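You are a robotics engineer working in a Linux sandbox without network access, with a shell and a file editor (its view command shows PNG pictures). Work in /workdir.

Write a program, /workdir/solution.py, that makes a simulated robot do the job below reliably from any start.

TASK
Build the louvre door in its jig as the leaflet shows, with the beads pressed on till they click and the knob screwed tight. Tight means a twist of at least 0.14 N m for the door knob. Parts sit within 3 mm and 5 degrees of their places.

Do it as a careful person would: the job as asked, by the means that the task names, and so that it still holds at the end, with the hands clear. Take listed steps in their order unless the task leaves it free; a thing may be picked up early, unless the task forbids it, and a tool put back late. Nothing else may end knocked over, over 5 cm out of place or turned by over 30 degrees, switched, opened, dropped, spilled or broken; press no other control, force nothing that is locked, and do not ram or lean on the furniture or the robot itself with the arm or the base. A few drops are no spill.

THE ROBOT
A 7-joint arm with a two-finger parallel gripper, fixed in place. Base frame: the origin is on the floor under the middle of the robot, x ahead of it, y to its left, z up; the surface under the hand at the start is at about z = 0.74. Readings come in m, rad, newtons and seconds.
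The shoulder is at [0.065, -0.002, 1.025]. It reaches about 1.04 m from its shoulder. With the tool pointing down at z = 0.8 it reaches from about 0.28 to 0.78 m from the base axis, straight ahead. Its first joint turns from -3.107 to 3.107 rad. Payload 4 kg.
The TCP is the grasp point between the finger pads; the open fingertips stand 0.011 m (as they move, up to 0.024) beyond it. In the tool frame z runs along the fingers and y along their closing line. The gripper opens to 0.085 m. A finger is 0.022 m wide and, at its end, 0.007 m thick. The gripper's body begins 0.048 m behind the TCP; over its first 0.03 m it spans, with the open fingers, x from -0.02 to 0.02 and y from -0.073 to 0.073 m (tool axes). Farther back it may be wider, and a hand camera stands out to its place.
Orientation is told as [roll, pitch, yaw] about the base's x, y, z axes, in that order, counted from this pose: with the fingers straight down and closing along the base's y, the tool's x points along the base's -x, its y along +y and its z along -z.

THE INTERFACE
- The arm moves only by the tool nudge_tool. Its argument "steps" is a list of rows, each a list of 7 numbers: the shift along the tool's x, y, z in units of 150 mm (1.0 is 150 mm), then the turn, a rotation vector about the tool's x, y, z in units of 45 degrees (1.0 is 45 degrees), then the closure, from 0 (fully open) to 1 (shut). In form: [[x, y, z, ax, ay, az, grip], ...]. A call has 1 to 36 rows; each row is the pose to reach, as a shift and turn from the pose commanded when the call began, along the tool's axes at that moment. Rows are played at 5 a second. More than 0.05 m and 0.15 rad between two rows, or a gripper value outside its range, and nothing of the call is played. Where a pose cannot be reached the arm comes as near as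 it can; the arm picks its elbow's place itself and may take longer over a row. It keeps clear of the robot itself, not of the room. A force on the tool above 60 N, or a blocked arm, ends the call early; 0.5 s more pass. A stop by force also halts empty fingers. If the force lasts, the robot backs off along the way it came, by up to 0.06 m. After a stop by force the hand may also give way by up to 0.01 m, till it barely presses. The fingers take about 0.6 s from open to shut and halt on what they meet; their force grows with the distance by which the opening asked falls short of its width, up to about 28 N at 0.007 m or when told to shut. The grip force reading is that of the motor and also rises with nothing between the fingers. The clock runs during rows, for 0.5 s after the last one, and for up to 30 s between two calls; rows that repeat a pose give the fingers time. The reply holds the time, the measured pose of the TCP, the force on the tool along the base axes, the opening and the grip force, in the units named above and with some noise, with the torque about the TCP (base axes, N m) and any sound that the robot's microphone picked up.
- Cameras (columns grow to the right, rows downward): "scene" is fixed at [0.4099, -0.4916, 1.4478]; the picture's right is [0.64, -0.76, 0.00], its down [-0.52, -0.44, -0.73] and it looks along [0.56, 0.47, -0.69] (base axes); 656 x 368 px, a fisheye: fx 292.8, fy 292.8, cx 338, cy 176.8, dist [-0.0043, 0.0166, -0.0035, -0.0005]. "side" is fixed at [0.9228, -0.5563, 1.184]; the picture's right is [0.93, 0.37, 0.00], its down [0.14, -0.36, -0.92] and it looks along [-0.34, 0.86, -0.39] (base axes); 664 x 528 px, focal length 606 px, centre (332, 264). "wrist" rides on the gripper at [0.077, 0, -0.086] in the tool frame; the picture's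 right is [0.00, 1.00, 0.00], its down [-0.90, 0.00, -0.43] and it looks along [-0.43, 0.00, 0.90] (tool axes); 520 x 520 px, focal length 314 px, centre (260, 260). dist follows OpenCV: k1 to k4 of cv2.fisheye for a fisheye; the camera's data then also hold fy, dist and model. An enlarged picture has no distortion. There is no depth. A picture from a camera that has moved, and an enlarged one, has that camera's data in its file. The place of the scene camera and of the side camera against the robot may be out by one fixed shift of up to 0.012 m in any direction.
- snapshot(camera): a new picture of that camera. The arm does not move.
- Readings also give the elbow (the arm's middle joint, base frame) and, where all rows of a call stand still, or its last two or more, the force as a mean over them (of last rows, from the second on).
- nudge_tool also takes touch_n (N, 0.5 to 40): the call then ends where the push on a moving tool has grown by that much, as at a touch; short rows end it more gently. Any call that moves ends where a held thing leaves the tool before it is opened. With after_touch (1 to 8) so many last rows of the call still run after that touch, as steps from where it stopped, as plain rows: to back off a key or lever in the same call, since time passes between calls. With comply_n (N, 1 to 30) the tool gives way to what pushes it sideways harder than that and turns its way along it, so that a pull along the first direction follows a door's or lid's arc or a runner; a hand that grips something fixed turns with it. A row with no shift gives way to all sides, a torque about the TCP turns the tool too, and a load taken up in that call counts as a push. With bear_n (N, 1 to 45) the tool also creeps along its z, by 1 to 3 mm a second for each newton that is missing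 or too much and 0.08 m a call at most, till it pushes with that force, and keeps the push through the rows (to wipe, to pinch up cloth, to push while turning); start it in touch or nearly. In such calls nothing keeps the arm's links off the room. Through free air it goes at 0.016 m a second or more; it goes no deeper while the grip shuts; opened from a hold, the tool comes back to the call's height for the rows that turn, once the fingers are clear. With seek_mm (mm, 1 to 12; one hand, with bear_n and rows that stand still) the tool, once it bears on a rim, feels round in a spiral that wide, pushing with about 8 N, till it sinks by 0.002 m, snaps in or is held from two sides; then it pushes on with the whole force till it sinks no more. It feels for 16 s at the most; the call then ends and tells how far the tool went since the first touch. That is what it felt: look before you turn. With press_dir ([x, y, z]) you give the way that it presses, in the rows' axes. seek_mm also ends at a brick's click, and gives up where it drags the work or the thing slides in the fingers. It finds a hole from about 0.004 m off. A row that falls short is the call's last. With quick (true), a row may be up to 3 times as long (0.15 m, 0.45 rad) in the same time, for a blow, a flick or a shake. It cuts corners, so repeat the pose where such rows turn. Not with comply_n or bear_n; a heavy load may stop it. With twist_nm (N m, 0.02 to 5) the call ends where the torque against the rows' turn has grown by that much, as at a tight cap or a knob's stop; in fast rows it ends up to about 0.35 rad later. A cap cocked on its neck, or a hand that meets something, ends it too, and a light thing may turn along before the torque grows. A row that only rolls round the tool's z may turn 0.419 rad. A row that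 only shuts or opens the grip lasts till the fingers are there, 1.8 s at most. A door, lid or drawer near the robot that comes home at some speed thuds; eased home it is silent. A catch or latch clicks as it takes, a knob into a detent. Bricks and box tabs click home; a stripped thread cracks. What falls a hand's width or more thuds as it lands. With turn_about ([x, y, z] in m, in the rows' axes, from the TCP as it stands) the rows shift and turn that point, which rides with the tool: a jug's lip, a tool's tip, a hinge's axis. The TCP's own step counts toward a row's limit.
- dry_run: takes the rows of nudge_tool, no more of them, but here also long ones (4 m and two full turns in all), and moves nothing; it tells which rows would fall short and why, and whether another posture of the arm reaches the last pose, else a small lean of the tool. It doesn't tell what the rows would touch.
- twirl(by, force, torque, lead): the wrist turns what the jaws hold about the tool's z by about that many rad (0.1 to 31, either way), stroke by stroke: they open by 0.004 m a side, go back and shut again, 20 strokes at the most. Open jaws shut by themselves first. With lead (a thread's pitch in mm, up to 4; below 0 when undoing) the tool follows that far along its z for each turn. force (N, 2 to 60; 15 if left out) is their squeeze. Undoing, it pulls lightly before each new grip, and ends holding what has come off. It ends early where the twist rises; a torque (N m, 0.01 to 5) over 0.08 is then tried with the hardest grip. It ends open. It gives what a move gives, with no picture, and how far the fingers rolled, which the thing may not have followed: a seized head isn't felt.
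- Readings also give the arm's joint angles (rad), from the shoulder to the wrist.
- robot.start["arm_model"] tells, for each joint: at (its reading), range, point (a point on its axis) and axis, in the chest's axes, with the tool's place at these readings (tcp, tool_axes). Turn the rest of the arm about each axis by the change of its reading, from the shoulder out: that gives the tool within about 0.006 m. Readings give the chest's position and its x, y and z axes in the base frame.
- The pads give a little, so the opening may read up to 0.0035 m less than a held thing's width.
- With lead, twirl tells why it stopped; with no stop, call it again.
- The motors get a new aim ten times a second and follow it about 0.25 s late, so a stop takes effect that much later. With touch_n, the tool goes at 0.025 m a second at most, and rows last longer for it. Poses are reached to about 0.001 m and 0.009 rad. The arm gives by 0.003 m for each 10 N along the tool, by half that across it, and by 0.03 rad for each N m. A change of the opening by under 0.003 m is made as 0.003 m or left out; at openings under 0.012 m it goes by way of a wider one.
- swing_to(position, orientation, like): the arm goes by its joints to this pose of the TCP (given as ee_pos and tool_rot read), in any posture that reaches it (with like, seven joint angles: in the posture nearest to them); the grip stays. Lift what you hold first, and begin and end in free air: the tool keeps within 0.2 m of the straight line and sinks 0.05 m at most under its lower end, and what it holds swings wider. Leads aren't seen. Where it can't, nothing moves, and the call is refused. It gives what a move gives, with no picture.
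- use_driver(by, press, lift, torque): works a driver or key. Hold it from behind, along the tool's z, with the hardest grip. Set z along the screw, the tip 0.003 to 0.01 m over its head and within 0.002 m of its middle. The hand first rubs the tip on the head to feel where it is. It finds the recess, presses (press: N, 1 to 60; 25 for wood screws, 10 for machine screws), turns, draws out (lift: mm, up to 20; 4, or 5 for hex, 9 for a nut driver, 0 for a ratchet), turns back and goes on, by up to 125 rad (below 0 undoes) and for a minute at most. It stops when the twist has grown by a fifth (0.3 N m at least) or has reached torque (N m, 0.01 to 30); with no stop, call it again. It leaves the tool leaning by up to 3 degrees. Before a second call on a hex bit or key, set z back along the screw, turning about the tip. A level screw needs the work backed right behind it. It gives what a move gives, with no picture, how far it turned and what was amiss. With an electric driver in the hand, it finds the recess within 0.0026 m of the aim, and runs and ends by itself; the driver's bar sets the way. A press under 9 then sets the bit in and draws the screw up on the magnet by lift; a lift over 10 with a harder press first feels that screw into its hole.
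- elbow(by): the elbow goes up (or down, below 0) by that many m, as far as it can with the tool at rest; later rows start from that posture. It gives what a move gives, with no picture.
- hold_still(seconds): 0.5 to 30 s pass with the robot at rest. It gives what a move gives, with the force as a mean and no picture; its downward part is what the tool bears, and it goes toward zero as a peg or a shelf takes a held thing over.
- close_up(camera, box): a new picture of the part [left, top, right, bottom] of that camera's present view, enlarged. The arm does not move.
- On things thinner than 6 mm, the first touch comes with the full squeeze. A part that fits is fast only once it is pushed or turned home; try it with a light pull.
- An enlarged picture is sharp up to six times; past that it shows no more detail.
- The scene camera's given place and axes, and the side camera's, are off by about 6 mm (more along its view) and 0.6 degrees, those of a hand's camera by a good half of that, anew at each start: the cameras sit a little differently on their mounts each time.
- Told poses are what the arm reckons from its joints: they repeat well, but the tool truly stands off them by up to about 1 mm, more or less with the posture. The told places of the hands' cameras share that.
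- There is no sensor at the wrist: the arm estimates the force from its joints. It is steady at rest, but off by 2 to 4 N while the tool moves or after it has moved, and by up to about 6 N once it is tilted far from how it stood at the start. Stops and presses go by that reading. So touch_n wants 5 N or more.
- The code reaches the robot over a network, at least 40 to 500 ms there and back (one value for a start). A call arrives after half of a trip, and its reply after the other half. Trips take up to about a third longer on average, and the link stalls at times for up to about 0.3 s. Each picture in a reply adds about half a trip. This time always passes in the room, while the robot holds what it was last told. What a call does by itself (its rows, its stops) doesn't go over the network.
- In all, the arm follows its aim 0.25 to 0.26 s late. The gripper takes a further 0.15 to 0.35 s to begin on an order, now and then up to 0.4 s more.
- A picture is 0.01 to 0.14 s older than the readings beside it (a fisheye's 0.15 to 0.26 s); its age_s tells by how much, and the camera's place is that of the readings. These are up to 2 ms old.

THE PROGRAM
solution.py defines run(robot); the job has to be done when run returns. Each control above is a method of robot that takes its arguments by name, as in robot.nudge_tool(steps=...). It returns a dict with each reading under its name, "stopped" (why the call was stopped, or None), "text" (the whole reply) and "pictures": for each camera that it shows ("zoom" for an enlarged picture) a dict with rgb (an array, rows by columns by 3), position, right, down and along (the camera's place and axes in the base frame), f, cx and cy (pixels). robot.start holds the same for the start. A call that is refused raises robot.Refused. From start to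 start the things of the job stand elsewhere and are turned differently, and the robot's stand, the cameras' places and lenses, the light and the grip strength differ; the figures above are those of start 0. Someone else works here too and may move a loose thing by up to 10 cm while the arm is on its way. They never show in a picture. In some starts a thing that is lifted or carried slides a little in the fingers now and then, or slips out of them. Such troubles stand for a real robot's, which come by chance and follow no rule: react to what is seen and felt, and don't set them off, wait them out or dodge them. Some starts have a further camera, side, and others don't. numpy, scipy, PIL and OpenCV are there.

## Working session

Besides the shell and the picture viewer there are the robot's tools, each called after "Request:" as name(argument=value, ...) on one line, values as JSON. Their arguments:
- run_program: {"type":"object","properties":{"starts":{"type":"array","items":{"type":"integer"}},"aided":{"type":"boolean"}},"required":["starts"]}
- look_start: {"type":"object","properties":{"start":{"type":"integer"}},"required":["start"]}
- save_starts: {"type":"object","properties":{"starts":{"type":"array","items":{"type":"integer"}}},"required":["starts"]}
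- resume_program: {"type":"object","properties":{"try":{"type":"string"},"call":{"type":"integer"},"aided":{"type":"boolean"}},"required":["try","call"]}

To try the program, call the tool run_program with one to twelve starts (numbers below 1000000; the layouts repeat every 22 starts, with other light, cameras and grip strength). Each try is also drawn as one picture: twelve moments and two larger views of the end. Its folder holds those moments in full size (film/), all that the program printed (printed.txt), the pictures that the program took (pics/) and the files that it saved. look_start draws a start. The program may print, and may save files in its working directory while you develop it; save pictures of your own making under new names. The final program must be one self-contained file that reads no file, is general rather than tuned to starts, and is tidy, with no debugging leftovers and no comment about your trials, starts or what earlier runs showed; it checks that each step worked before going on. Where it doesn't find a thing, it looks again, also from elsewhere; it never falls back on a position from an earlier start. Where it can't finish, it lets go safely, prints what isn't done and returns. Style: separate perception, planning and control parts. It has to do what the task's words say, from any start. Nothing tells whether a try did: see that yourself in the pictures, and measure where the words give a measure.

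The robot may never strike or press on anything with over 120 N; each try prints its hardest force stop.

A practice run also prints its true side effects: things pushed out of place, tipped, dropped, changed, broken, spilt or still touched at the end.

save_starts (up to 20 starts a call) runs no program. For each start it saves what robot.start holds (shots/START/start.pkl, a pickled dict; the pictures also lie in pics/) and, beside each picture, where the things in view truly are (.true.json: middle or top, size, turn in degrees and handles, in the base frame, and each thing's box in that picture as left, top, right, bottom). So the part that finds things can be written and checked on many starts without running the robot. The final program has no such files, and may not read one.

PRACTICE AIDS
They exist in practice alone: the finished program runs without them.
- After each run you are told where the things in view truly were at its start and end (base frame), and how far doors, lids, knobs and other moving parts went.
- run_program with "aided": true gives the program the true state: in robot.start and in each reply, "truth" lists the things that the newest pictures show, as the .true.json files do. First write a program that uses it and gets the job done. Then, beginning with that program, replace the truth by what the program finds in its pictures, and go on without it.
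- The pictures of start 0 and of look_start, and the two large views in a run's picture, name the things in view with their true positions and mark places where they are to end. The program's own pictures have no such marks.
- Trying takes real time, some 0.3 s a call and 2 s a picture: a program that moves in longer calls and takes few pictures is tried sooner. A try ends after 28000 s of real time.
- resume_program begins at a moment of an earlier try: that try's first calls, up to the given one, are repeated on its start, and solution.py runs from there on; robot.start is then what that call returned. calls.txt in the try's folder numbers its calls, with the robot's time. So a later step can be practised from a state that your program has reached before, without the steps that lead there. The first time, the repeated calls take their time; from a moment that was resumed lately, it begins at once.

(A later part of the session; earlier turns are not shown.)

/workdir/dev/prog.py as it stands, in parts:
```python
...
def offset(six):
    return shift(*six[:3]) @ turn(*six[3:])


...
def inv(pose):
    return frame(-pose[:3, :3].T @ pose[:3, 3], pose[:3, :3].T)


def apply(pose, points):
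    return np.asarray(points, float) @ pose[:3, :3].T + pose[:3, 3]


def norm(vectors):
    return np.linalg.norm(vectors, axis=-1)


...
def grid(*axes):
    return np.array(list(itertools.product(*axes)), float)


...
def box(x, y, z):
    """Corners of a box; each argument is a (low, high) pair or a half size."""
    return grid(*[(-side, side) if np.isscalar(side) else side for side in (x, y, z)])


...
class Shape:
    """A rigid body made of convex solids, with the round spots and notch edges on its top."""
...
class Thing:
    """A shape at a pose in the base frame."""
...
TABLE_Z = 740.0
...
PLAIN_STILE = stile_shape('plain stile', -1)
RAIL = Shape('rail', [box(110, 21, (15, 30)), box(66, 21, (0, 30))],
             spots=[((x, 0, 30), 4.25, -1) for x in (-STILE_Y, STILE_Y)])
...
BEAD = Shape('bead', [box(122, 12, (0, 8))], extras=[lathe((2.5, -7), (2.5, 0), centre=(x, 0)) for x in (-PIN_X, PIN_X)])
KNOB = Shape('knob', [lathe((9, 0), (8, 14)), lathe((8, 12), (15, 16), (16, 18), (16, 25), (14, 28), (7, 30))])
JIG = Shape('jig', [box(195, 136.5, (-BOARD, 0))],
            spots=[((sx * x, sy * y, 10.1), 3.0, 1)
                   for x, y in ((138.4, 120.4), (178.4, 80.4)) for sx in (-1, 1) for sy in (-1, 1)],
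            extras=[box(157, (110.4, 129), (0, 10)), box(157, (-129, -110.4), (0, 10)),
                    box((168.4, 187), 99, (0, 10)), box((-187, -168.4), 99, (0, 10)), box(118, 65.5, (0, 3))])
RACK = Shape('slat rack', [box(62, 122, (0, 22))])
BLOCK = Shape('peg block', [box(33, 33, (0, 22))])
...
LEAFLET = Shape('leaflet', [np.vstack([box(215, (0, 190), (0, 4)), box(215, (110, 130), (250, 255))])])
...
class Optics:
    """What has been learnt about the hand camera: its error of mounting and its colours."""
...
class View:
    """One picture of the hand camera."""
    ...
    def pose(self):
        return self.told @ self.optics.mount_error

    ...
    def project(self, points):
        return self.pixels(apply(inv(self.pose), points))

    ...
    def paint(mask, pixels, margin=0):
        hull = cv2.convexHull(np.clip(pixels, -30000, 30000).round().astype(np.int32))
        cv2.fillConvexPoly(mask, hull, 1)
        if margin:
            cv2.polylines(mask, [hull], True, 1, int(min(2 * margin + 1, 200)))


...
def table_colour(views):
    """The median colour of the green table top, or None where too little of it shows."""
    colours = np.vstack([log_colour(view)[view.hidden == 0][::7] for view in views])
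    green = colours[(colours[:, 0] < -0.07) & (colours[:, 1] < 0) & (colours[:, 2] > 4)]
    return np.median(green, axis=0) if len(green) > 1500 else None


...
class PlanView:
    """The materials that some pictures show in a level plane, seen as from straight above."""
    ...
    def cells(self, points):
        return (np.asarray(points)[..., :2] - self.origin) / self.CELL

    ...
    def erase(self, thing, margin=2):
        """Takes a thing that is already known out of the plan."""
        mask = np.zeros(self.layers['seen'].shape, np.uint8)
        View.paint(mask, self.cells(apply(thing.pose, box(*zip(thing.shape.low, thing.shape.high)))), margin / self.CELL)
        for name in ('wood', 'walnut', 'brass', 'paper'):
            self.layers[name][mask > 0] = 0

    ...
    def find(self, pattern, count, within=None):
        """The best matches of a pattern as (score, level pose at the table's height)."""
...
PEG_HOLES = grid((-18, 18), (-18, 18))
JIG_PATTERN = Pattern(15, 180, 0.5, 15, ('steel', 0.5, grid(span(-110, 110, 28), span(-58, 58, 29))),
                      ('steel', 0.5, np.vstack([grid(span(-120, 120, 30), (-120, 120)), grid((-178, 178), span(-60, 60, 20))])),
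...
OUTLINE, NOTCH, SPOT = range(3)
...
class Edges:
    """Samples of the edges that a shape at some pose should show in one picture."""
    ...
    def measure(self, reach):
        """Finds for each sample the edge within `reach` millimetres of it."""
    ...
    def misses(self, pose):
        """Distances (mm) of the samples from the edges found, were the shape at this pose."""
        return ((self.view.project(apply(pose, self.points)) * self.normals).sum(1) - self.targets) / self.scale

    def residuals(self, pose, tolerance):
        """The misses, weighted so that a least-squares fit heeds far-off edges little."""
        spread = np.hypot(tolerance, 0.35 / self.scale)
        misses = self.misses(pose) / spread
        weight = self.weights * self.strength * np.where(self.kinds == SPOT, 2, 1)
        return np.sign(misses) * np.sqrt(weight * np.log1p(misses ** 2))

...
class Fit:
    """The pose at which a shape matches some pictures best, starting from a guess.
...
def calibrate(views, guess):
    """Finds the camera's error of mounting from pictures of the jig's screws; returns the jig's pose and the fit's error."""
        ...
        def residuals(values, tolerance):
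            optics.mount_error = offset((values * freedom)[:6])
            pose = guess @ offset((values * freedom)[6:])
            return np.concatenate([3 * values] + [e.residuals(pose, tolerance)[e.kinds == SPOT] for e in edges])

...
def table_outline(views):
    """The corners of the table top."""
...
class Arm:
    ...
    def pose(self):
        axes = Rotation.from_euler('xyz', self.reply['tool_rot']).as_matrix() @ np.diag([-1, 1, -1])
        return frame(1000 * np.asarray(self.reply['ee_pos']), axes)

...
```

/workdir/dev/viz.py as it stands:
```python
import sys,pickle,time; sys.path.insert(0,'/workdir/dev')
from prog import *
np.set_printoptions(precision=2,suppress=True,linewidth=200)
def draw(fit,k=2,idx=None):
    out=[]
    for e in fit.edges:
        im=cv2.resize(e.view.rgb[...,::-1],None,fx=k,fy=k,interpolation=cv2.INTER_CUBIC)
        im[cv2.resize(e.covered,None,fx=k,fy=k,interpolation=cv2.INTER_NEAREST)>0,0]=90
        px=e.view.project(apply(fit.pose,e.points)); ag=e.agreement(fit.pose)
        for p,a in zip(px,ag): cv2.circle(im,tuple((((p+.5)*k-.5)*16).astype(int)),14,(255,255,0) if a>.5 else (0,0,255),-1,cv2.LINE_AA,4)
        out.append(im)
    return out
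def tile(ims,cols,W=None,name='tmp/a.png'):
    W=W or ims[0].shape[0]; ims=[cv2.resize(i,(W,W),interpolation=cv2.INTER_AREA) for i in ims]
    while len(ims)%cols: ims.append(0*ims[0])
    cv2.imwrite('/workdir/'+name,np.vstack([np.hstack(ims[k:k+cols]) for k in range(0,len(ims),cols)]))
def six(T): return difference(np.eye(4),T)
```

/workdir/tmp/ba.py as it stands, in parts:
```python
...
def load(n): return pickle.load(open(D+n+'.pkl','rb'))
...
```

Request:
run_program(starts=[18,15,4,7], aided=true)

```text
start 18: the program ran to its end; ended at 157 s after 87 calls; force stops 0; side effects: none; picture: runs/009_start18/film.png
truly, at the start (base frame, m): knob stile middle [0.332, 0.48, 0.761], turned 44.0 degrees; plain stile middle [0.281, 0.523, 0.755], turned 45.0 degrees; door rail middle [0.967, 0.168, 0.755], turned 39.0 degrees; door rail middle [0.192, 0.568, 0.755], turned -64.0 degrees; walnut peg middle [0.289, 0.682, 0.767], turned -135.0 degrees; walnut peg middle [0.315, 0.657, 0.767], turned -135.0 degrees; walnut peg middle [0.315, 0.708, 0.767], turned -135.0 degrees; walnut peg middle [0.34, 0.682, 0.767], turned -135.0 degrees; louvre slat middle [0.623, 0.07, 0.77], turned -45.0 degrees; louvre slat middle [0.641, 0.052, 0.77], turned -45.0 degrees; louvre slat middle [0.66, 0.033, 0.77], turned -45.0 degrees; louvre slat middle [0.678, 0.015, 0.77], turned -45.0 degrees; louvre slat middle [0.697, -0.004, 0.77], turned -45.0 degrees; louvre slat middle [0.715, -0.022, 0.77], turned -45.0 degrees; louvre slat middle [0.733, -0.04, 0.77], turned -45.0 degrees; louvre slat middle [0.752, -0.059, 0.77], turned -45.0 degrees
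truly, at the end (base frame, m): knob stile middle [0.332, 0.48, 0.761], turned 44.0 degrees; plain stile middle [0.281, 0.523, 0.755], turned 45.0 degrees; door rail middle [0.967, 0.168, 0.755], turned 39.0 degrees; door rail middle [0.192, 0.568, 0.755], turned -64.0 degrees; walnut peg middle [0.289, 0.682, 0.767], turned -135.0 degrees; walnut peg middle [0.315, 0.657, 0.767], turned -135.0 degrees; walnut peg middle [0.315, 0.708, 0.767], turned -135.0 degrees; walnut peg middle [0.34, 0.682, 0.767], turned -135.0 degrees; louvre slat middle [0.623, 0.07, 0.77], turned -45.0 degrees; louvre slat middle [0.641, 0.052, 0.77], turned -45.0 degrees; louvre slat middle [0.66, 0.033, 0.77], turned -45.0 degrees; louvre slat middle [0.678, 0.015, 0.77], turned -45.0 degrees; louvre slat middle [0.697, -0.004, 0.77], turned -45.0 degrees; louvre slat middle [0.715, -0.022, 0.77], turned -45.0 degrees; louvre slat middle [0.733, -0.04, 0.77], turned -45.0 degrees; louvre slat middle [0.752, -0.059, 0.77], turned -45.0 degrees
[524.75 309.67 752.     0.     0.   -45.34] [681.75 468.67 740.     0.     0.   -44.26]
touch [524.4 310.2 779.6] [524.6  310.17 779.3 ]
touch [490.7 415.5 779.6] [490.98 415.15 779.5 ]
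touch [559.5 203.9 779.4] [559.58 203.08 779.45]

start 15: the program ran to its end; ended at 127 s after 86 calls; force stops 0; side effects: none; picture: runs/009_start15/film.png
truly, at the start (base frame, m): knob stile middle [0.467, 0.088, 0.761], turned -2.0 degrees; plain stile middle [0.604, 0.169, 0.755], turned -4.0 degrees; door rail middle [0.743, -0.522, 0.755], turned -141.0 degrees; door rail middle [0.4, 0.33, 0.755], turned 173.0 degrees; walnut peg middle [0.587, 0.278, 0.767], turned 180.0 degrees; walnut peg middle [0.587, 0.242, 0.767], turned 180.0 degrees; walnut peg middle [0.623, 0.278, 0.767], turned 180.0 degrees; walnut peg middle [0.623, 0.242, 0.767], turned 180.0 degrees; louvre slat middle [0.39, -0.391, 0.77], turned -90.0 degrees; louvre slat middle [0.39, -0.417, 0.77], turned -90.0 degrees; louvre slat middle [0.39, -0.443, 0.77], turned -90.0 degrees; louvre slat middle [0.39, -0.469, 0.77], turned -90.0 degrees; louvre slat middle [0.39, -0.495, 0.77], turned -90.0 degrees; louvre slat middle [0.39, -0.521, 0.77], turned -90.0 degrees; louvre slat middle [0.39, -0.547, 0.77], turned -90.0 degrees; louvre slat middle [0.39, -0.573, 0.77], turned -90.0 degrees
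truly, at the end (base frame, m): knob stile middle [0.467, 0.088, 0.761], turned -2.0 degrees; plain stile middle [0.604, 0.169, 0.755], turned -4.0 degrees; door rail middle [0.743, -0.522, 0.755], turned -141.0 degrees; door rail middle [0.4, 0.33, 0.755], turned 173.0 degrees; walnut peg middle [0.587, 0.278, 0.767], turned 180.0 degrees; walnut peg middle [0.587, 0.242, 0.767], turned 180.0 degrees; walnut peg middle [0.623, 0.278, 0.767], turned 180.0 degrees; walnut peg middle [0.623, 0.242, 0.767], turned 180.0 degrees; louvre slat middle [0.39, -0.391, 0.77], turned -90.0 degrees; louvre slat middle [0.39, -0.417, 0.77], turned -90.0 degrees; louvre slat middle [0.39, -0.443, 0.77], turned -90.0 degrees; louvre slat middle [0.39, -0.469, 0.77], turned -90.0 degrees; louvre slat middle [0.39, -0.495, 0.77], turned -90.0 degrees; louvre slat middle [0.39, -0.521, 0.77], turned -90.0 degrees; louvre slat middle [0.39, -0.547, 0.77], turned -90.0 degrees; louvre slat middle [0.39, -0.573, 0.77], turned -90.0 degrees
[ 485.17 -153.5   752.     -0.     -0.    -90.5 ] [ 700.17 -170.5   740.     -0.     -0.    -90.87]
touch [ 485.2 -153.5  779.1] [ 483.91 -153.93  778.87]
touch [535.7 -54.  779.1] [534.57 -54.58 778.74]
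touch [ 435.  -253.6  779.1] [ 433.96 -254.02  778.75]

start 4: the program ran to its end; ended at 145 s after 86 calls; force stops 0; side effects: none; picture: runs/009_start4/film.png
truly, at the start (base frame, m): knob stile middle [0.749, 0.147, 0.761], turned -1.0 degrees; plain stile middle [0.653, 0.227, 0.755], turned -178.0 degrees; door rail middle [0.689, -0.459, 0.755], turned 38.0 degrees; door rail middle [0.403, 0.354, 0.755], turned -127.0 degrees; walnut peg middle [0.587, 0.328, 0.767], turned 180.0 degrees; walnut peg middle [0.587, 0.292, 0.767], turned 180.0 degrees; walnut peg middle [0.623, 0.328, 0.767], turned 180.0 degrees; walnut peg middle [0.623, 0.292, 0.767], turned 180.0 degrees; louvre slat middle [0.39, -0.341, 0.77], turned -90.0 degrees; louvre slat middle [0.39, -0.367, 0.77], turned -90.0 degrees; louvre slat middle [0.39, -0.393, 0.77], turned -90.0 degrees; louvre slat middle [0.39, -0.419, 0.77], turned -90.0 degrees; louvre slat middle [0.39, -0.445, 0.77], turned -90.0 degrees; louvre slat middle [0.39, -0.471, 0.77], turned -90.0 degrees; louvre slat middle [0.39, -0.497, 0.77], turned -90.0 degrees; louvre slat middle [0.39, -0.523, 0.77], turned -90.0 degrees
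truly, at the end (base frame, m): knob stile middle [0.749, 0.147, 0.761], turned -1.0 degrees; plain stile middle [0.653, 0.227, 0.755], turned -178.0 degrees; door rail middle [0.689, -0.459, 0.755], turned 38.0 degrees; door rail middle [0.403, 0.354, 0.755], turned -127.0 degrees; walnut peg middle [0.587, 0.328, 0.767], turned 180.0 degrees; walnut peg middle [0.587, 0.292, 0.767], turned 180.0 degrees; walnut peg middle [0.623, 0.328, 0.767], turned 180.0 degrees; walnut peg middle [0.623, 0.292, 0.767], turned 180.0 degrees; louvre slat middle [0.39, -0.341, 0.77], turned -90.0 degrees; louvre slat middle [0.39, -0.367, 0.77], turned -90.0 degrees; louvre slat middle [0.39, -0.393, 0.77], turned -90.0 degrees; louvre slat middle [0.39, -0.419, 0.77], turned -90.0 degrees; louvre slat middle [0.39, -0.445, 0.77], turned -90.0 degrees; louvre slat middle [0.39, -0.471, 0.77], turned -90.0 degrees; louvre slat middle [0.39, -0.497, 0.77], turned -90.0 degrees; louvre slat middle [0.39, -0.523, 0.77], turned -90.0 degrees
[488.   -98.   752.     0.     0.   -89.69] [ 733.   -102.    740.      0.      0.    -89.86]
touch [488.4 -98.3 778.9] [488.24 -96.77 778.67]
touch [537.1   2.5 778.9] [536.95   3.9  778.76]
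touch [ 439.  -197.6  778.9] [ 438.82 -195.97  778.58]

start 7: the program ran to its end; ended at 144 s after 87 calls; force stops 0; side effects: none; picture: runs/009_start7/film.png
truly, at the start (base frame, m): knob stile middle [0.37, 0.437, 0.761], turned -139.0 degrees; plain stile middle [0.288, 0.465, 0.755], turned 45.0 degrees; door rail middle [0.944, 0.129, 0.755], turned 56.0 degrees; door rail middle [0.16, 0.57, 0.755], turned -124.0 degrees; walnut peg middle [0.289, 0.612, 0.767], turned -135.0 degrees; walnut peg middle [0.315, 0.586, 0.767], turned -135.0 degrees; walnut peg middle [0.315, 0.637, 0.767], turned -135.0 degrees; walnut peg middle [0.34, 0.612, 0.767], turned -135.0 degrees; louvre slat middle [0.623, -0.001, 0.77], turned -45.0 degrees; louvre slat middle [0.641, -0.019, 0.77], turned -45.0 degrees; louvre slat middle [0.66, -0.037, 0.77], turned -45.0 degrees; louvre slat middle [0.678, -0.056, 0.77], turned -45.0 degrees; louvre slat middle [0.697, -0.074, 0.77], turned -45.0 degrees; louvre slat middle [0.715, -0.092, 0.77], turned -45.0 degrees; louvre slat middle [0.733, -0.111, 0.77], turned -45.0 degrees; louvre slat middle [0.752, -0.129, 0.77], turned -45.0 degrees
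truly, at the end (base frame, m): knob stile middle [0.37, 0.437, 0.761], turned -139.0 degrees; plain stile middle [0.288, 0.465, 0.755], turned 45.0 degrees; door rail middle [0.944, 0.129, 0.755], turned 56.0 degrees; door rail middle [0.16, 0.57, 0.755], turned -124.0 degrees; walnut peg middle [0.289, 0.612, 0.767], turned -135.0 degrees; walnut peg middle [0.315, 0.586, 0.767], turned -135.0 degrees; walnut peg middle [0.315, 0.637, 0.767], turned -135.0 degrees; walnut peg middle [0.34, 0.612, 0.767], turned -135.0 degrees; louvre slat middle [0.623, -0.001, 0.77], turned -45.0 degrees; louvre slat middle [0.641, -0.019, 0.77], turned -45.0 degrees; louvre slat middle [0.66, -0.037, 0.77], turned -45.0 degrees; louvre slat middle [0.678, -0.056, 0.77], turned -45.0 degrees; louvre slat middle [0.697, -0.074, 0.77], turned -45.0 degrees; louvre slat middle [0.715, -0.092, 0.77], turned -45.0 degrees; louvre slat middle [0.733, -0.111, 0.77], turned -45.0 degrees; louvre slat middle [0.752, -0.129, 0.77], turned -45.0 degrees
[523.   236.   752.     0.     0.   -45.34] [700.   410.   740.     0.     0.   -44.76]
touch [522.6 235.9 778.9] [524.34 235.95 778.55]
touch [487.4 342.2 778.9] [488.82 341.98 778.84]
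touch [560.  130.5 779. ] [561.69 130.42 778.91]
```

```bash
cd /workdir && cat >> dev/viz.py <<'E'
def loadlog(d):
    L,extra=pickle.load(open(f'/workdir/runs/{d}/log.pkl','rb')); o=Optics()
    class Lazy:
        def __len__(s): return len(L)
        def __getitem__(s,k):
            if isinstance(k,slice): return [s[i] for i in range(len(L))[k]]
            p=L[k]; return View(dict(p,rgb=cv2.imdecode(p['png'],1)),p['gap']*1000,o)
    V=Lazy(); V.optics=o; V.raw=L
    if isinstance(extra,dict) and 'colour' in extra: o.table_colour=extra['colour']; o.mount_error=extra['mount']
    else: o.table_colour=table_colour(V[:12])
    return V,extra
E
cat > tmp/cal1.py <<'E'
import sys; sys.path.insert(0,'dev')
from viz import *
for d in sys.argv[1:]:
    V,X=loadlog(d); o=V.optics; G=X['groups']; print(d)
    vs=[V[i] for g in G for i in g[1:]]
    wide=[V[g[0]] for g in G]
    J,err=calibrate(wide[:4],X['J']); print(' wide4',six(J),six(o.mount_error),err)
    E=[Edges(v,JIG,Fit([v],JIG,J,(1,1,1,.1,.1,.1),reach=2).pose,v.hidden).measure(1.0) for v in vs]
    P0=[e.points.copy() for e in E]; C=np.array([s[0] for s in JIG.spots]); m0=o.mount_error.copy(); F=[v.focal for v in vs]
    def res(x,use):
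        o.mount_error=m0@offset(x[:6]); T=J@offset(x[6:12]); out=[]
        for e,p,f in zip(E,P0,F):
            e.view.focal=f*(1+use[0]*x[12]/1000)
            c=C[norm(p[:,None]-C).argmin(1)]
            e.points=p+use[1]*c*[1,1,0]*x[13]/1000
            if use[2]:
                l=apply(inv(e.view.pose),apply(T,e.points)); r2=(l[:,:2]**2).sum(1)/l[:,2]**2; l[:,:2]*=(1+x[14]/1000*r2)[:,None]; e.points=apply(inv(T)@e.view.pose,l)
            out.append(e.residuals(T,0.3)[e.kinds==SPOT])
        return np.r_[np.concatenate(out),x[12:]*.001]
    for use in ((0,0,0),(1,0,0),(0,1,0),(1,1,0),(1,1,1)):
        r=least_squares(res,np.zeros(15),args=(use,),method='lm'); res(r.x,use); T=J@offset(r.x[6:12])
        m=np.array([np.linalg.lstsq(e.normals[e.kinds==SPOT],e.misses(T)[e.kinds==SPOT],rcond=None)[0] for e in E if (e.kinds==SPOT).sum()>10])
        print(' ',use,six(o.mount_error),six(T),r.x[12:],round(r.cost),'rms',np.sqrt((m**2).mean()).round(3))
V,X=loadlog(sys.argv[1]); tile([V[i].rgb[...,::-1] for i in (2,3,4,8,12,13,17,22,27,32,33,35)],4,480)
E
python3 tmp/cal1.py 009_start18 009_start15 009_start4 009_start7
```

```text
009_start18
 wide4 [521.89 306.   751.82   0.    -0.   -45.22] [ 1.5   0.79  2.3  -0.15 -0.01 -0.04] 0.6430695358132771
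  (0, 0, 0) [ 1.93  1.4   3.72  0.03 -0.02 -0.25] [521.54 306.2  750.43  -0.02  -0.29 -45.04] [0. 0. 0.] 1436 rms 0.372
  (1, 0, 0) [ 1.93  1.32  4.31  0.01 -0.02 -0.27] [521.56 306.22 750.46  -0.05  -0.28 -45.03] [-2.1  0.   0. ] 1430 rms 0.373
  (0, 1, 0) [ 2.3   1.33  3.25 -0.   -0.07 -0.26] [521.52 306.17 750.28   0.    -0.25 -45.06] [0.   1.61 0.  ] 1412 rms 0.363
  (1, 1, 0) [ 2.28  1.23  3.84 -0.01 -0.07 -0.28] [521.55 306.19 750.3   -0.02  -0.24 -45.04] [-2.11  1.64  0.  ] 1406 rms 0.368
  (1, 1, 1) [ 2.29  1.02  4.22 -0.06 -0.06 -0.29] [521.55 306.19 750.32   0.01  -0.25 -45.04] [-2.34  1.94 -3.24] 1397 rms 0.367
009_start15
 wide4 [ 483.83 -150.79  751.96    0.     -0.    -90.08] [-2.41 -0.28 -3.24 -0.31 -0.01  0.1 ] 0.3224601087921851
  (0, 0, 0) [-2.67 -0.   -3.24 -0.26  0.02  0.15] [ 483.8  -150.9   752.2     0.19   -0.    -90.08] [0. 0. 0.] 805 rms 0.234
  (1, 0, 0) [-2.67 -0.07 -2.78 -0.27  0.02  0.14] [ 483.81 -150.9   752.29    0.17   -0.01  -90.08] [-1.94  0.    0.  ] 794 rms 0.222
  (0, 1, 0) [-2.68 -0.03 -3.32 -0.26  0.02  0.14] [ 483.8  -150.9   752.16    0.19   -0.01  -90.08] [0.   0.33 0.  ] 800 rms 0.234
  (1, 1, 0) [-2.67 -0.11 -2.84 -0.28  0.02  0.14] [ 483.81 -150.9   752.25    0.17   -0.01  -90.07] [-2.07  0.39  0.  ] 787 rms 0.222
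  (1, 1, 1) [-2.67 -0.01 -2.95 -0.26  0.02  0.14] [ 483.81 -150.9   752.25    0.16   -0.01  -90.08] [-2.39  0.3   1.86] 783 rms 0.221
009_start4
 wide4 [484.68 -98.45 751.73   0.     0.   -90.09] [ 0.14  1.08  1.46 -0.03  0.05  0.01] 0.21884817294518238
  (0, 0, 0) [-0.16  1.44  1.91  0.05  0.1  -0.02] [484.65 -98.52 751.51   0.12  -0.   -90.04] [0. 0. 0.] 670 rms 0.177
  (1, 0, 0) [-0.16  1.47  1.68  0.06  0.1  -0.02] [484.64 -98.52 751.47   0.13  -0.   -90.04] [0.93 0.   0.  ] 667 rms 0.181
  (0, 1, 0) [-0.16  1.43  2.07  0.05  0.1  -0.01] [484.64 -98.53 751.58   0.11   0.01 -90.04] [ 0.   -0.67  0.  ] 645 rms 0.168
  (1, 1, 0) [-0.16  1.47  1.81  0.06  0.1  -0.01] [484.63 -98.53 751.54   0.12   0.01 -90.04] [ 1.08 -0.69  0.  ] 641 rms 0.174
  (1, 1, 1) [-0.16  1.51  1.76  0.07  0.1  -0.01] [484.63 -98.53 751.53   0.12   0.02 -90.04] [ 0.93 -0.72  0.86] 640 rms 0.173
009_start7
 wide4 [521.38 236.59 752.2   -0.    -0.01 -45.15] [ 0.29 -2.1   4.73 -0.22 -0.2   0.12] 0.24948208887520984
  (0, 0, 0) [ 0.19 -2.18  4.96 -0.22 -0.16 -0.01] [521.28 236.68 752.06   0.    -0.11 -45.  ] [0. 0. 0.] 796 rms 0.231
  (1, 0, 0) [ 0.19 -2.2   5.09 -0.22 -0.16 -0.01] [521.28 236.68 752.08   0.    -0.11 -45.  ] [-0.56  0.    0.  ] 795 rms 0.227
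  (0, 1, 0) [ 0.18 -2.18  4.99 -0.22 -0.16 -0.01] [521.28 236.68 752.08  -0.    -0.11 -45.  ] [ 0.   -0.14  0.  ] 795 rms 0.232
  (1, 1, 0) [ 0.18 -2.2   5.1  -0.22 -0.16 -0.01] [521.28 236.68 752.1   -0.    -0.11 -45.  ] [-0.51 -0.13  0.  ] 794 rms 0.228
  (1, 1, 1) [ 0.18 -2.14  5.05 -0.21 -0.16 -0.01] [521.29 236.68 752.08  -0.01  -0.11 -45.  ] [-0.76 -0.17  1.14] 791 rms 0.228
```

View /workdir/tmp/a.png

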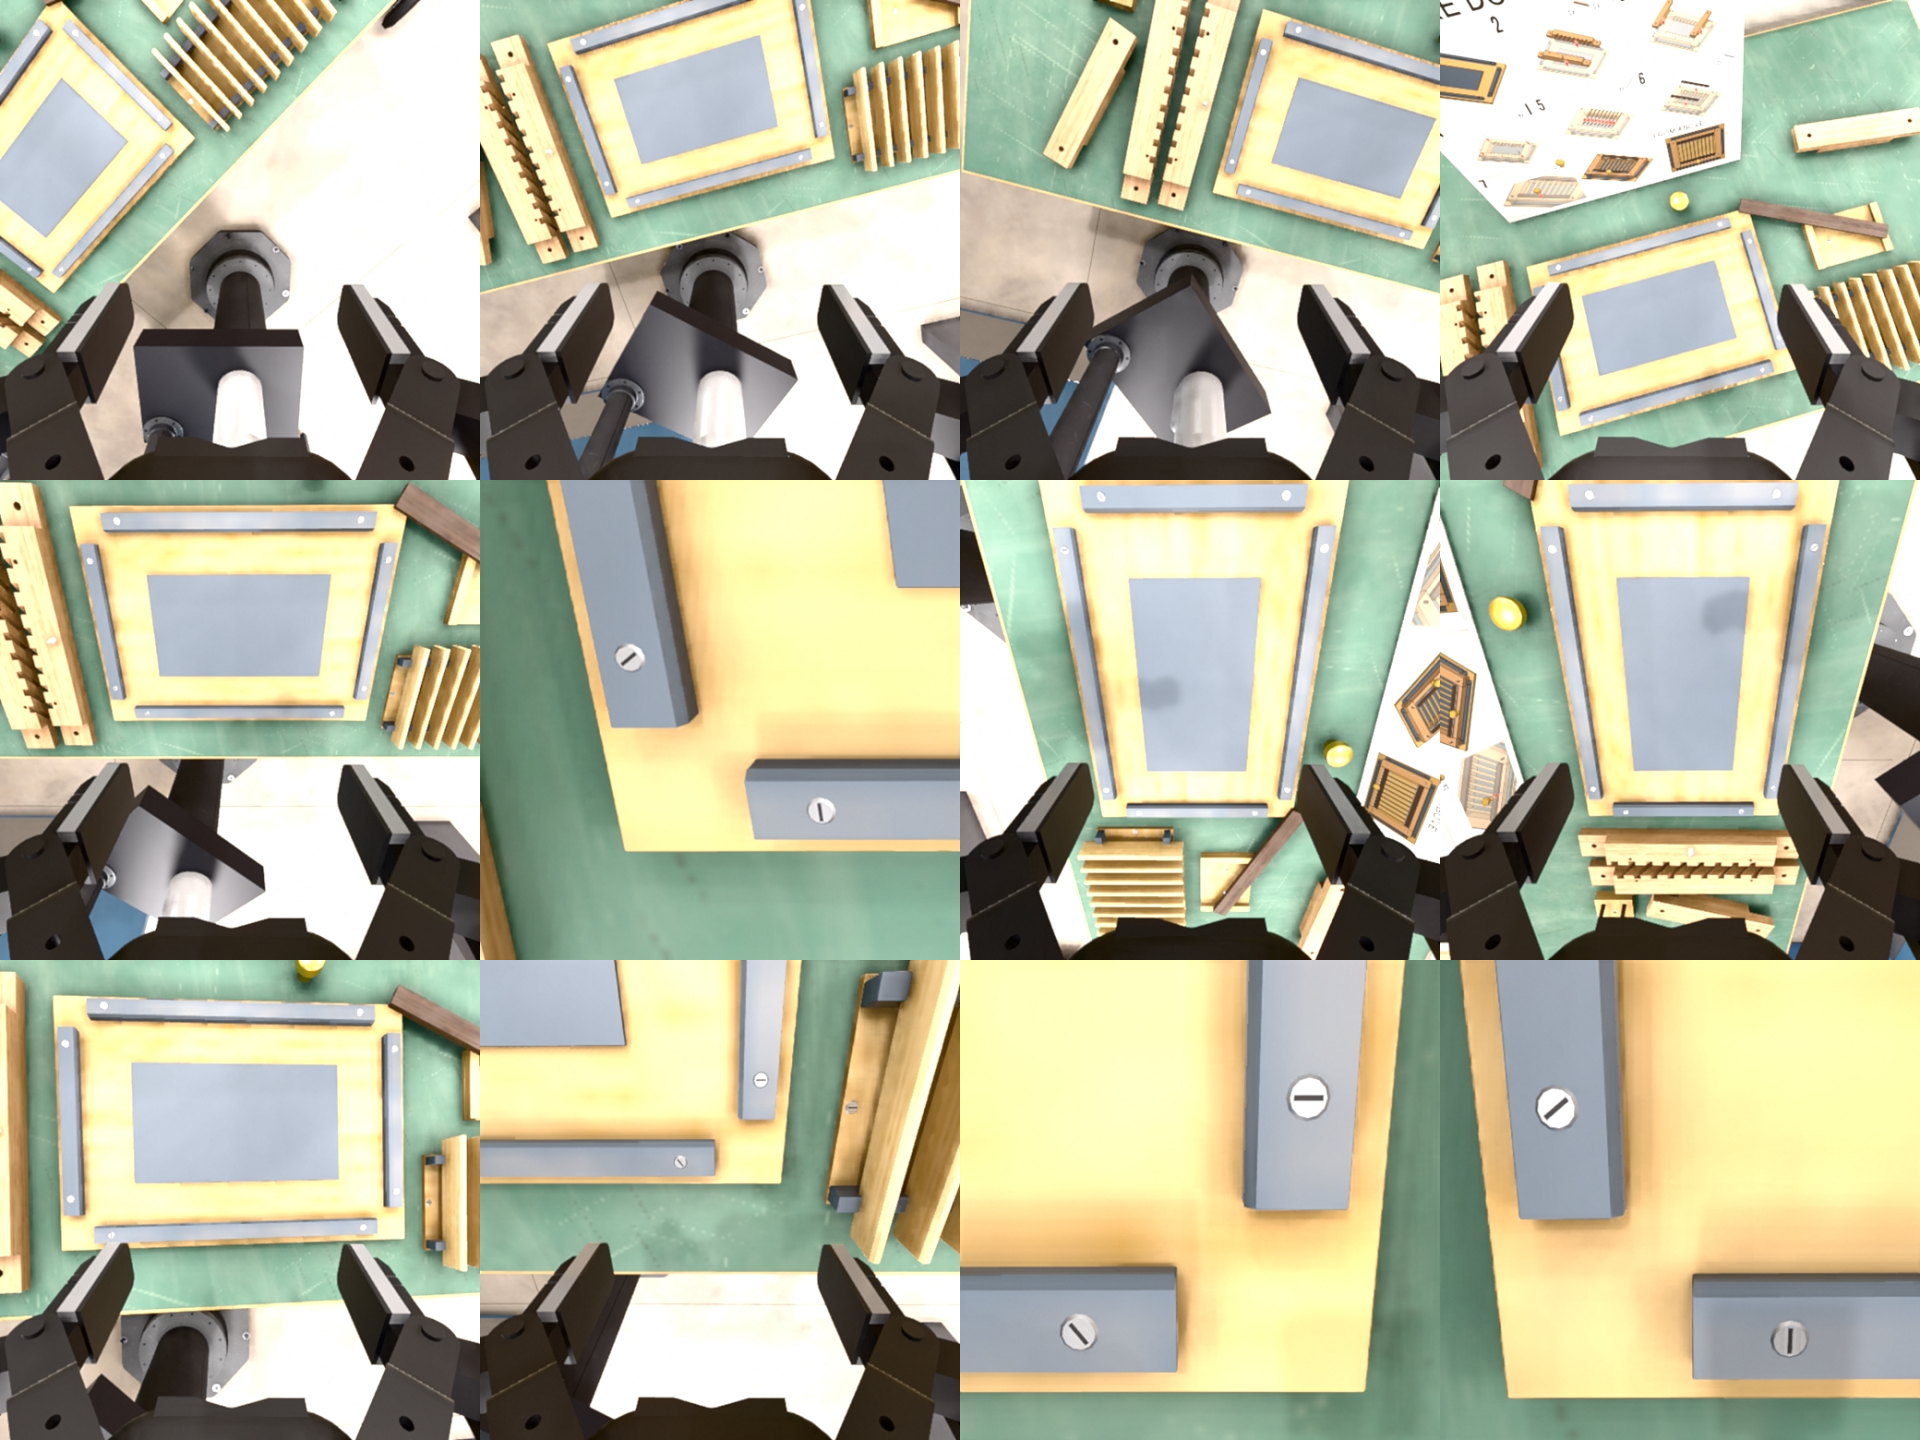

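```bash
cd /workdir && cat > tmp/det2.py <<'E'
import sys; sys.path.insert(0,'dev')
from viz import *
out=[]
for d in sys.argv[1:]:
    V,X=loadlog(d); o=V.optics; G=X['groups']; print(d)
    wide=[V[g[0]] for g in G]; J,err=calibrate(wide,X['J']); print(six(J),six(o.mount_error),err)
    # dims
    vs=[V[i] for g in G for i in g[1:]]
    for name,shape in (('board',Shape('b',[box(195,136.5,(-12,0))])),('plate',Shape('p',[box(118,65.5,(0,3))]))):
        A={}
        for v in vs:
            T=Fit([v],JIG,J,(1,1,.1,.01,.01,.1),reach=2).pose; e=Edges(v,shape,T,v.hidden).measure(2)
            for p,m,s in zip(e.points,e.misses(T),e.strength):
                if s>.3: A.setdefault((int(abs(p[0])==shape.high[0]),round(p[2])),[]).append(-m)
        print(name,{k:np.percentile(v,[25,50,75]).round(2).tolist() for k,v in A.items() if len(v)>50})
    S=V[:12]; tb=table_outline(S); known=[Thing(JIG,J)]
    plan=PlanView(S,765,tb.min(0)-40,tb.max(0)+40); L=plan.layers; im=(np.dstack([L['walnut']+.4*L['paper'],L['table']*.5+L['brass'],L['wood']]).clip(0,1)*255).astype(np.uint8)
    for n,c,sh in (('LEAFLET',1,LEAFLET),('RACK',1,RACK),('STILE',2,PLAIN_STILE),('RAIL',2,RAIL),('BEAD',2,BEAD),('BLOCK',1,BLOCK),('KNOB',1,KNOB)):
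        pat=globals()[n+'_PATTERN']; plan=PlanView(S,TABLE_Z+pat.height,tb.min(0)-40,tb.max(0)+40); w=np.zeros(plan.layers['seen'].shape,np.uint8); View.paint(w,plan.cells(tb+0.06*(tb.mean(0)-tb)))
        for t in known: plan.erase(t)
        F=plan.find(pat,c+1,w>0); print(' ',n,[(round(float(s),2),six(p)[[0,1,5]].round(1).tolist()) for s,p in F])
        for s,p in F[:c]:
            known.append(Thing(sh,p)); cv2.polylines(im,[cv2.convexHull(plan.cells(apply(p,box(*zip(sh.low,sh.high)))).round().astype(np.int32))],True,(255,255,255),1)
    out.append(cv2.copyMakeBorder(im[::-1],0,max(0,760-im.shape[0]),0,max(0,760-im.shape[1]),0)[:760,:760])
tile(out,2)
E
python3 tmp/det2.py 009_start18 009_start15 009_start4 009_start7
```

```text
009_start18
[521.14 306.17 751.87  -0.    -0.01 -45.08] [ 2.35  1.68  2.27 -0.07 -0.14 -0.22] 0.4806616003073482
board {(0, 0): [-0.11, -0.03, 0.01], (1, 0): [-0.14, -0.05, -0.0]}
plate {(0, 3): [0.38, 0.57, 0.64], (1, 3): [-1.99, -1.92, -1.87]}
  LEAFLET [(1.0, [679.6, 466.7, -44.3])]
  RACK [(1.09, [674.6, 11.7, 45.2]), (0.67, [769.6, -77.3, 43.6])]
  STILE [(0.88, [334.6, 477.7, 43.1]), (0.77, [281.6, 523.7, 45.0])]
  RAIL [(0.75, [194.6, 565.7, 26.6]), (0.63, [963.6, 165.7, 127.5])]
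  BEAD [(0.85, [857.6, -97.3, 28.4]), (0.85, [788.6, 161.7, 107.8])]
  BLOCK [(0.78, [316.6, 680.7, 44.4])]
  KNOB [(0.92, [703.6, 374.7, 7.5])]
009_start15
[ 483.81 -150.99  751.97    0.01   -0.    -90.09] [-2.67 -0.22 -3.28 -0.31  0.04  0.13] 0.25173681121470254
board {(0, 0): [-0.1, -0.03, 0.02], (1, 0): [-0.1, -0.04, -0.0]}
plate {(0, 3): [0.33, 0.57, 0.6], (1, 3): [-1.97, -1.85, -1.14]}
  LEAFLET [(0.99, [699.0, -173.0, -90.4]), (0.59, [771.0, -399.0, -12.2])]
  RACK [(1.85, [386.0, -496.0, 0.0])]
  STILE [(0.9, [466.0, 87.0, 178.0]), (0.89, [603.0, 169.0, 175.5]), (0.6, [707.0, -481.0, 129.3])]
  RAIL [(0.99, [401.0, 329.0, 82.8]), (0.99, [739.0, -523.0, 129.4])]
  BEAD [(0.96, [502.0, -494.0, 89.7]), (0.91, [555.0, -494.0, 89.7])]
  BLOCK [(0.93, [604.0, 258.0, 0.0])]
  KNOB [(1.04, [660.0, -73.0, -7.5])]
009_start4
[484.69 -98.56 751.62   0.01   0.   -90.04] [-0.05  1.4   1.62  0.03  0.09 -0.02] 0.19026234814750861
board {(0, 0): [-0.16, -0.06, -0.0], (1, 0): [-0.81, -0.09, -0.01]}
plate {(0, 3): [0.65, 0.69, 0.74], (1, 3): [-1.82, -1.74, -1.08]}
  LEAFLET [(0.98, [732.0, -102.0, -89.9])]
  RACK [(1.43, [390.0, -468.0, 0.0]), (0.82, [392.0, -339.0, 0.0])]
  STILE [(0.85, [651.0, 229.0, 1.9]), (0.63, [448.0, 321.0, 142.3]), (0.64, [750.0, 149.0, -0.6])]
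  RAIL [(0.99, [687.0, -457.0, 127.5]), (0.75, [693.0, 149.0, -0.9])]
  BEAD [(0.96, [504.0, -441.0, 89.7]), (0.94, [557.0, -440.0, 89.7])]
  BLOCK [(0.96, [606.0, 312.0, 0.0])]
  KNOB [(0.99, [693.0, -57.0, -7.5])]
009_start7
[521.27 236.66 752.22  -0.    -0.01 -45.01] [ 0.23 -2.11  4.75 -0.22 -0.17 -0.01] 0.19319967287351683
board {(0, 0): [-0.17, -0.05, 0.01], (1, 0): [-0.54, -0.08, -0.01]}
plate {(0, 3): [0.63, 0.68, 0.72], (1, 3): [-1.87, -1.62, -1.06]}
  LEAFLET [(1.0, [696.0, 412.0, -44.8])]
  RACK [(1.8, [696.0, -76.0, 44.4]), (0.81, [749.0, -21.0, 49.2])]
  STILE [(0.89, [288.0, 465.0, 45.0]), (0.89, [371.0, 437.0, 40.7]), (0.6, [116.0, 601.0, 146.6])]
  RAIL [(0.99, [163.0, 569.0, 145.6]), (0.97, [944.0, 126.0, 146.5])]
  BEAD [(0.95, [891.0, 31.0, 133.7]), (0.91, [864.0, -179.0, 46.6])]
  BLOCK [(0.8, [315.0, 611.0, 44.4])]
  KNOB [(1.06, [631.0, 417.0, -22.5])]
```

View /workdir/tmp/a.png

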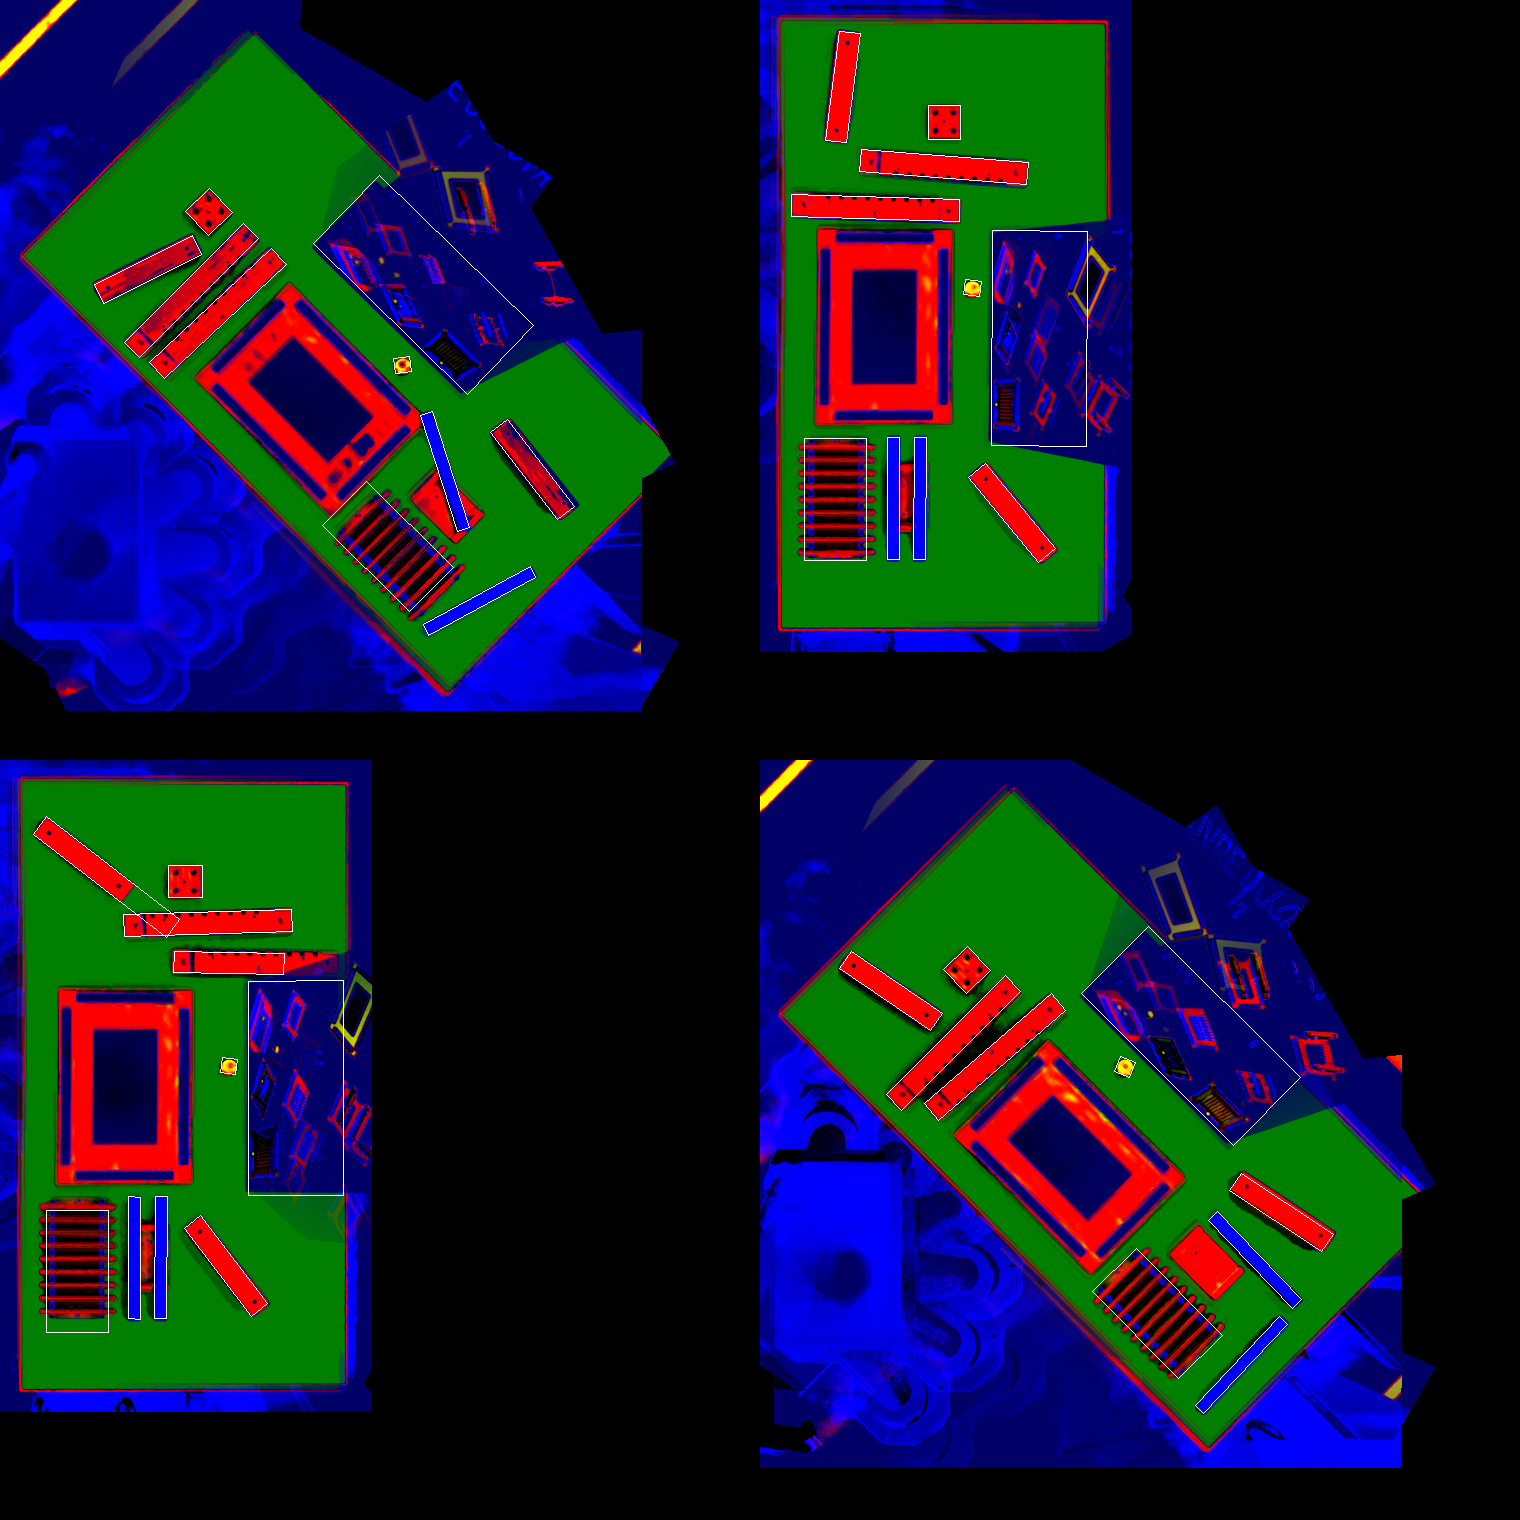

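```bash
cd /workdir && cat > tmp/t1.py <<'E'
import sys; sys.path.insert(0,'dev')
from viz import *
ims=[]
for d,pts in (('009_start7',[(891,31),(864,-179)]),('009_start18',[(857,-97),(788,161)])):
    V,X=loadlog(d); calibrate([V[g[0]] for g in X['groups']],X['J'])
    for p in pts:
        P=np.array([*p,755.]); c=[]
        for v in V[:12]:
            uv=v.project(P[None])[0]
            if 30<uv[0]<490 and 30<uv[1]<300: c.append((abs(uv[0]-260),v,uv))
        for _,v,uv in sorted(c,key=lambda a:a[0])[:2]:
            ims.append(cv2.resize(cv2.getRectSubPix(np.ascontiguousarray(v.rgb[...,::-1]),(200,200),tuple(uv)),(480,480),interpolation=cv2.INTER_CUBIC))
V,X=loadlog('009_start4'); G=X['groups']; J,_=calibrate([V[g[0]] for g in G],X['J'])
rows={0:[],1:[]}
for v in [V[i] for g in G for i in g]:
    T=Fit([v],JIG,J,(1,1,.1,.01,.01,.1),reach=2).pose; sh=Shape('p',[box(116,66,(1.4,1.5))]); e=Edges(v,sh,T,v.hidden).measure(2.5); eye=apply(inv(T),v.pose[:3,3])
    for ax in (0,1):
        for sg in (-1,1):
            m=(e.points[:,ax]*sg==sh.high[ax])&(e.strength>.3)
            if m.sum()>8:
                t=(sh.high[ax]-eye[ax]*sg)/eye[2]; print(ax,sg,round(t,2),np.median(-e.misses(T)[m]).round(2),round(v.focal),end=' | ')
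print()
for g in G[4:8]:
    v=V[g[0]]; P=apply(J,grid((-116,116),(-66,66),[0])); uv=v.project(P); k=norm(uv-(260,180)).argmin()
    ims.append(cv2.resize(cv2.getRectSubPix(np.ascontiguousarray(v.rgb[...,::-1]),(60,60),tuple(uv[k])),(480,480),interpolation=cv2.INTER_CUBIC))
tile(ims,4)
E
python3 tmp/t1.py
```

```text
0 -1 0.28 -0.54 314 | 0 1 0.29 -0.69 314 | 1 -1 0.3 -0.21 314 | 1 1 0.02 2.28 314 | 0 -1 0.28 0.49 1899 | 1 -1 0.3 0.67 1899 | 0 1 0.29 0.62 1899 | 1 -1 0.3 0.69 1899 | 0 -1 0.01 0.72 314 | 0 1 0.72 -0.46 314 | 1 -1 0.21 -0.02 314 | 1 1 0.2 1.73 314 | 0 1 0.72 -0.43 1899 | 1 -1 0.21 0.61 1899 | 0 1 0.72 -0.32 1899 | 1 1 0.2 0.45 1899 | 0 -1 0.7 -0.03 314 | 0 1 0.02 0.56 314 | 1 -1 0.22 -0.03 314 | 1 1 0.19 1.64 314 | 0 -1 0.7 0.7 1899 | 1 -1 0.22 0.52 1899 | 0 -1 0.7 0.72 1899 | 1 1 0.19 0.45 1899 | 0 1 0.02 -0.65 1512 | 0 -1 0.25 -0.32 314 | 0 1 0.46 -0.84 314 | 1 -1 -0.04 1.66 314 | 1 1 0.45 1.79 314 | 0 1 0.46 0.86 1899 | 0 1 -0.26 0.46 314 | 1 -1 -0.04 0.73 314 | 0 -1 -0.28 0.59 314 | 1 -1 -0.05 0.92 314 | 0 -1 -0.43 0.85 314 | 1 1 -0.22 1.09 314 | 0 -1 -0.42 -0.38 966 | 0 1 -0.39 0.67 314 | 1 1 -0.23 0.99 314 | 0 1 -0.39 -0.6 955 | 0 1 -0.05 0.87 314 | 1 1 -0.25 0.77 314 | 0 -1 0.1 1.12 314 | 1 -1 -0.41 0.74 314 | 
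```

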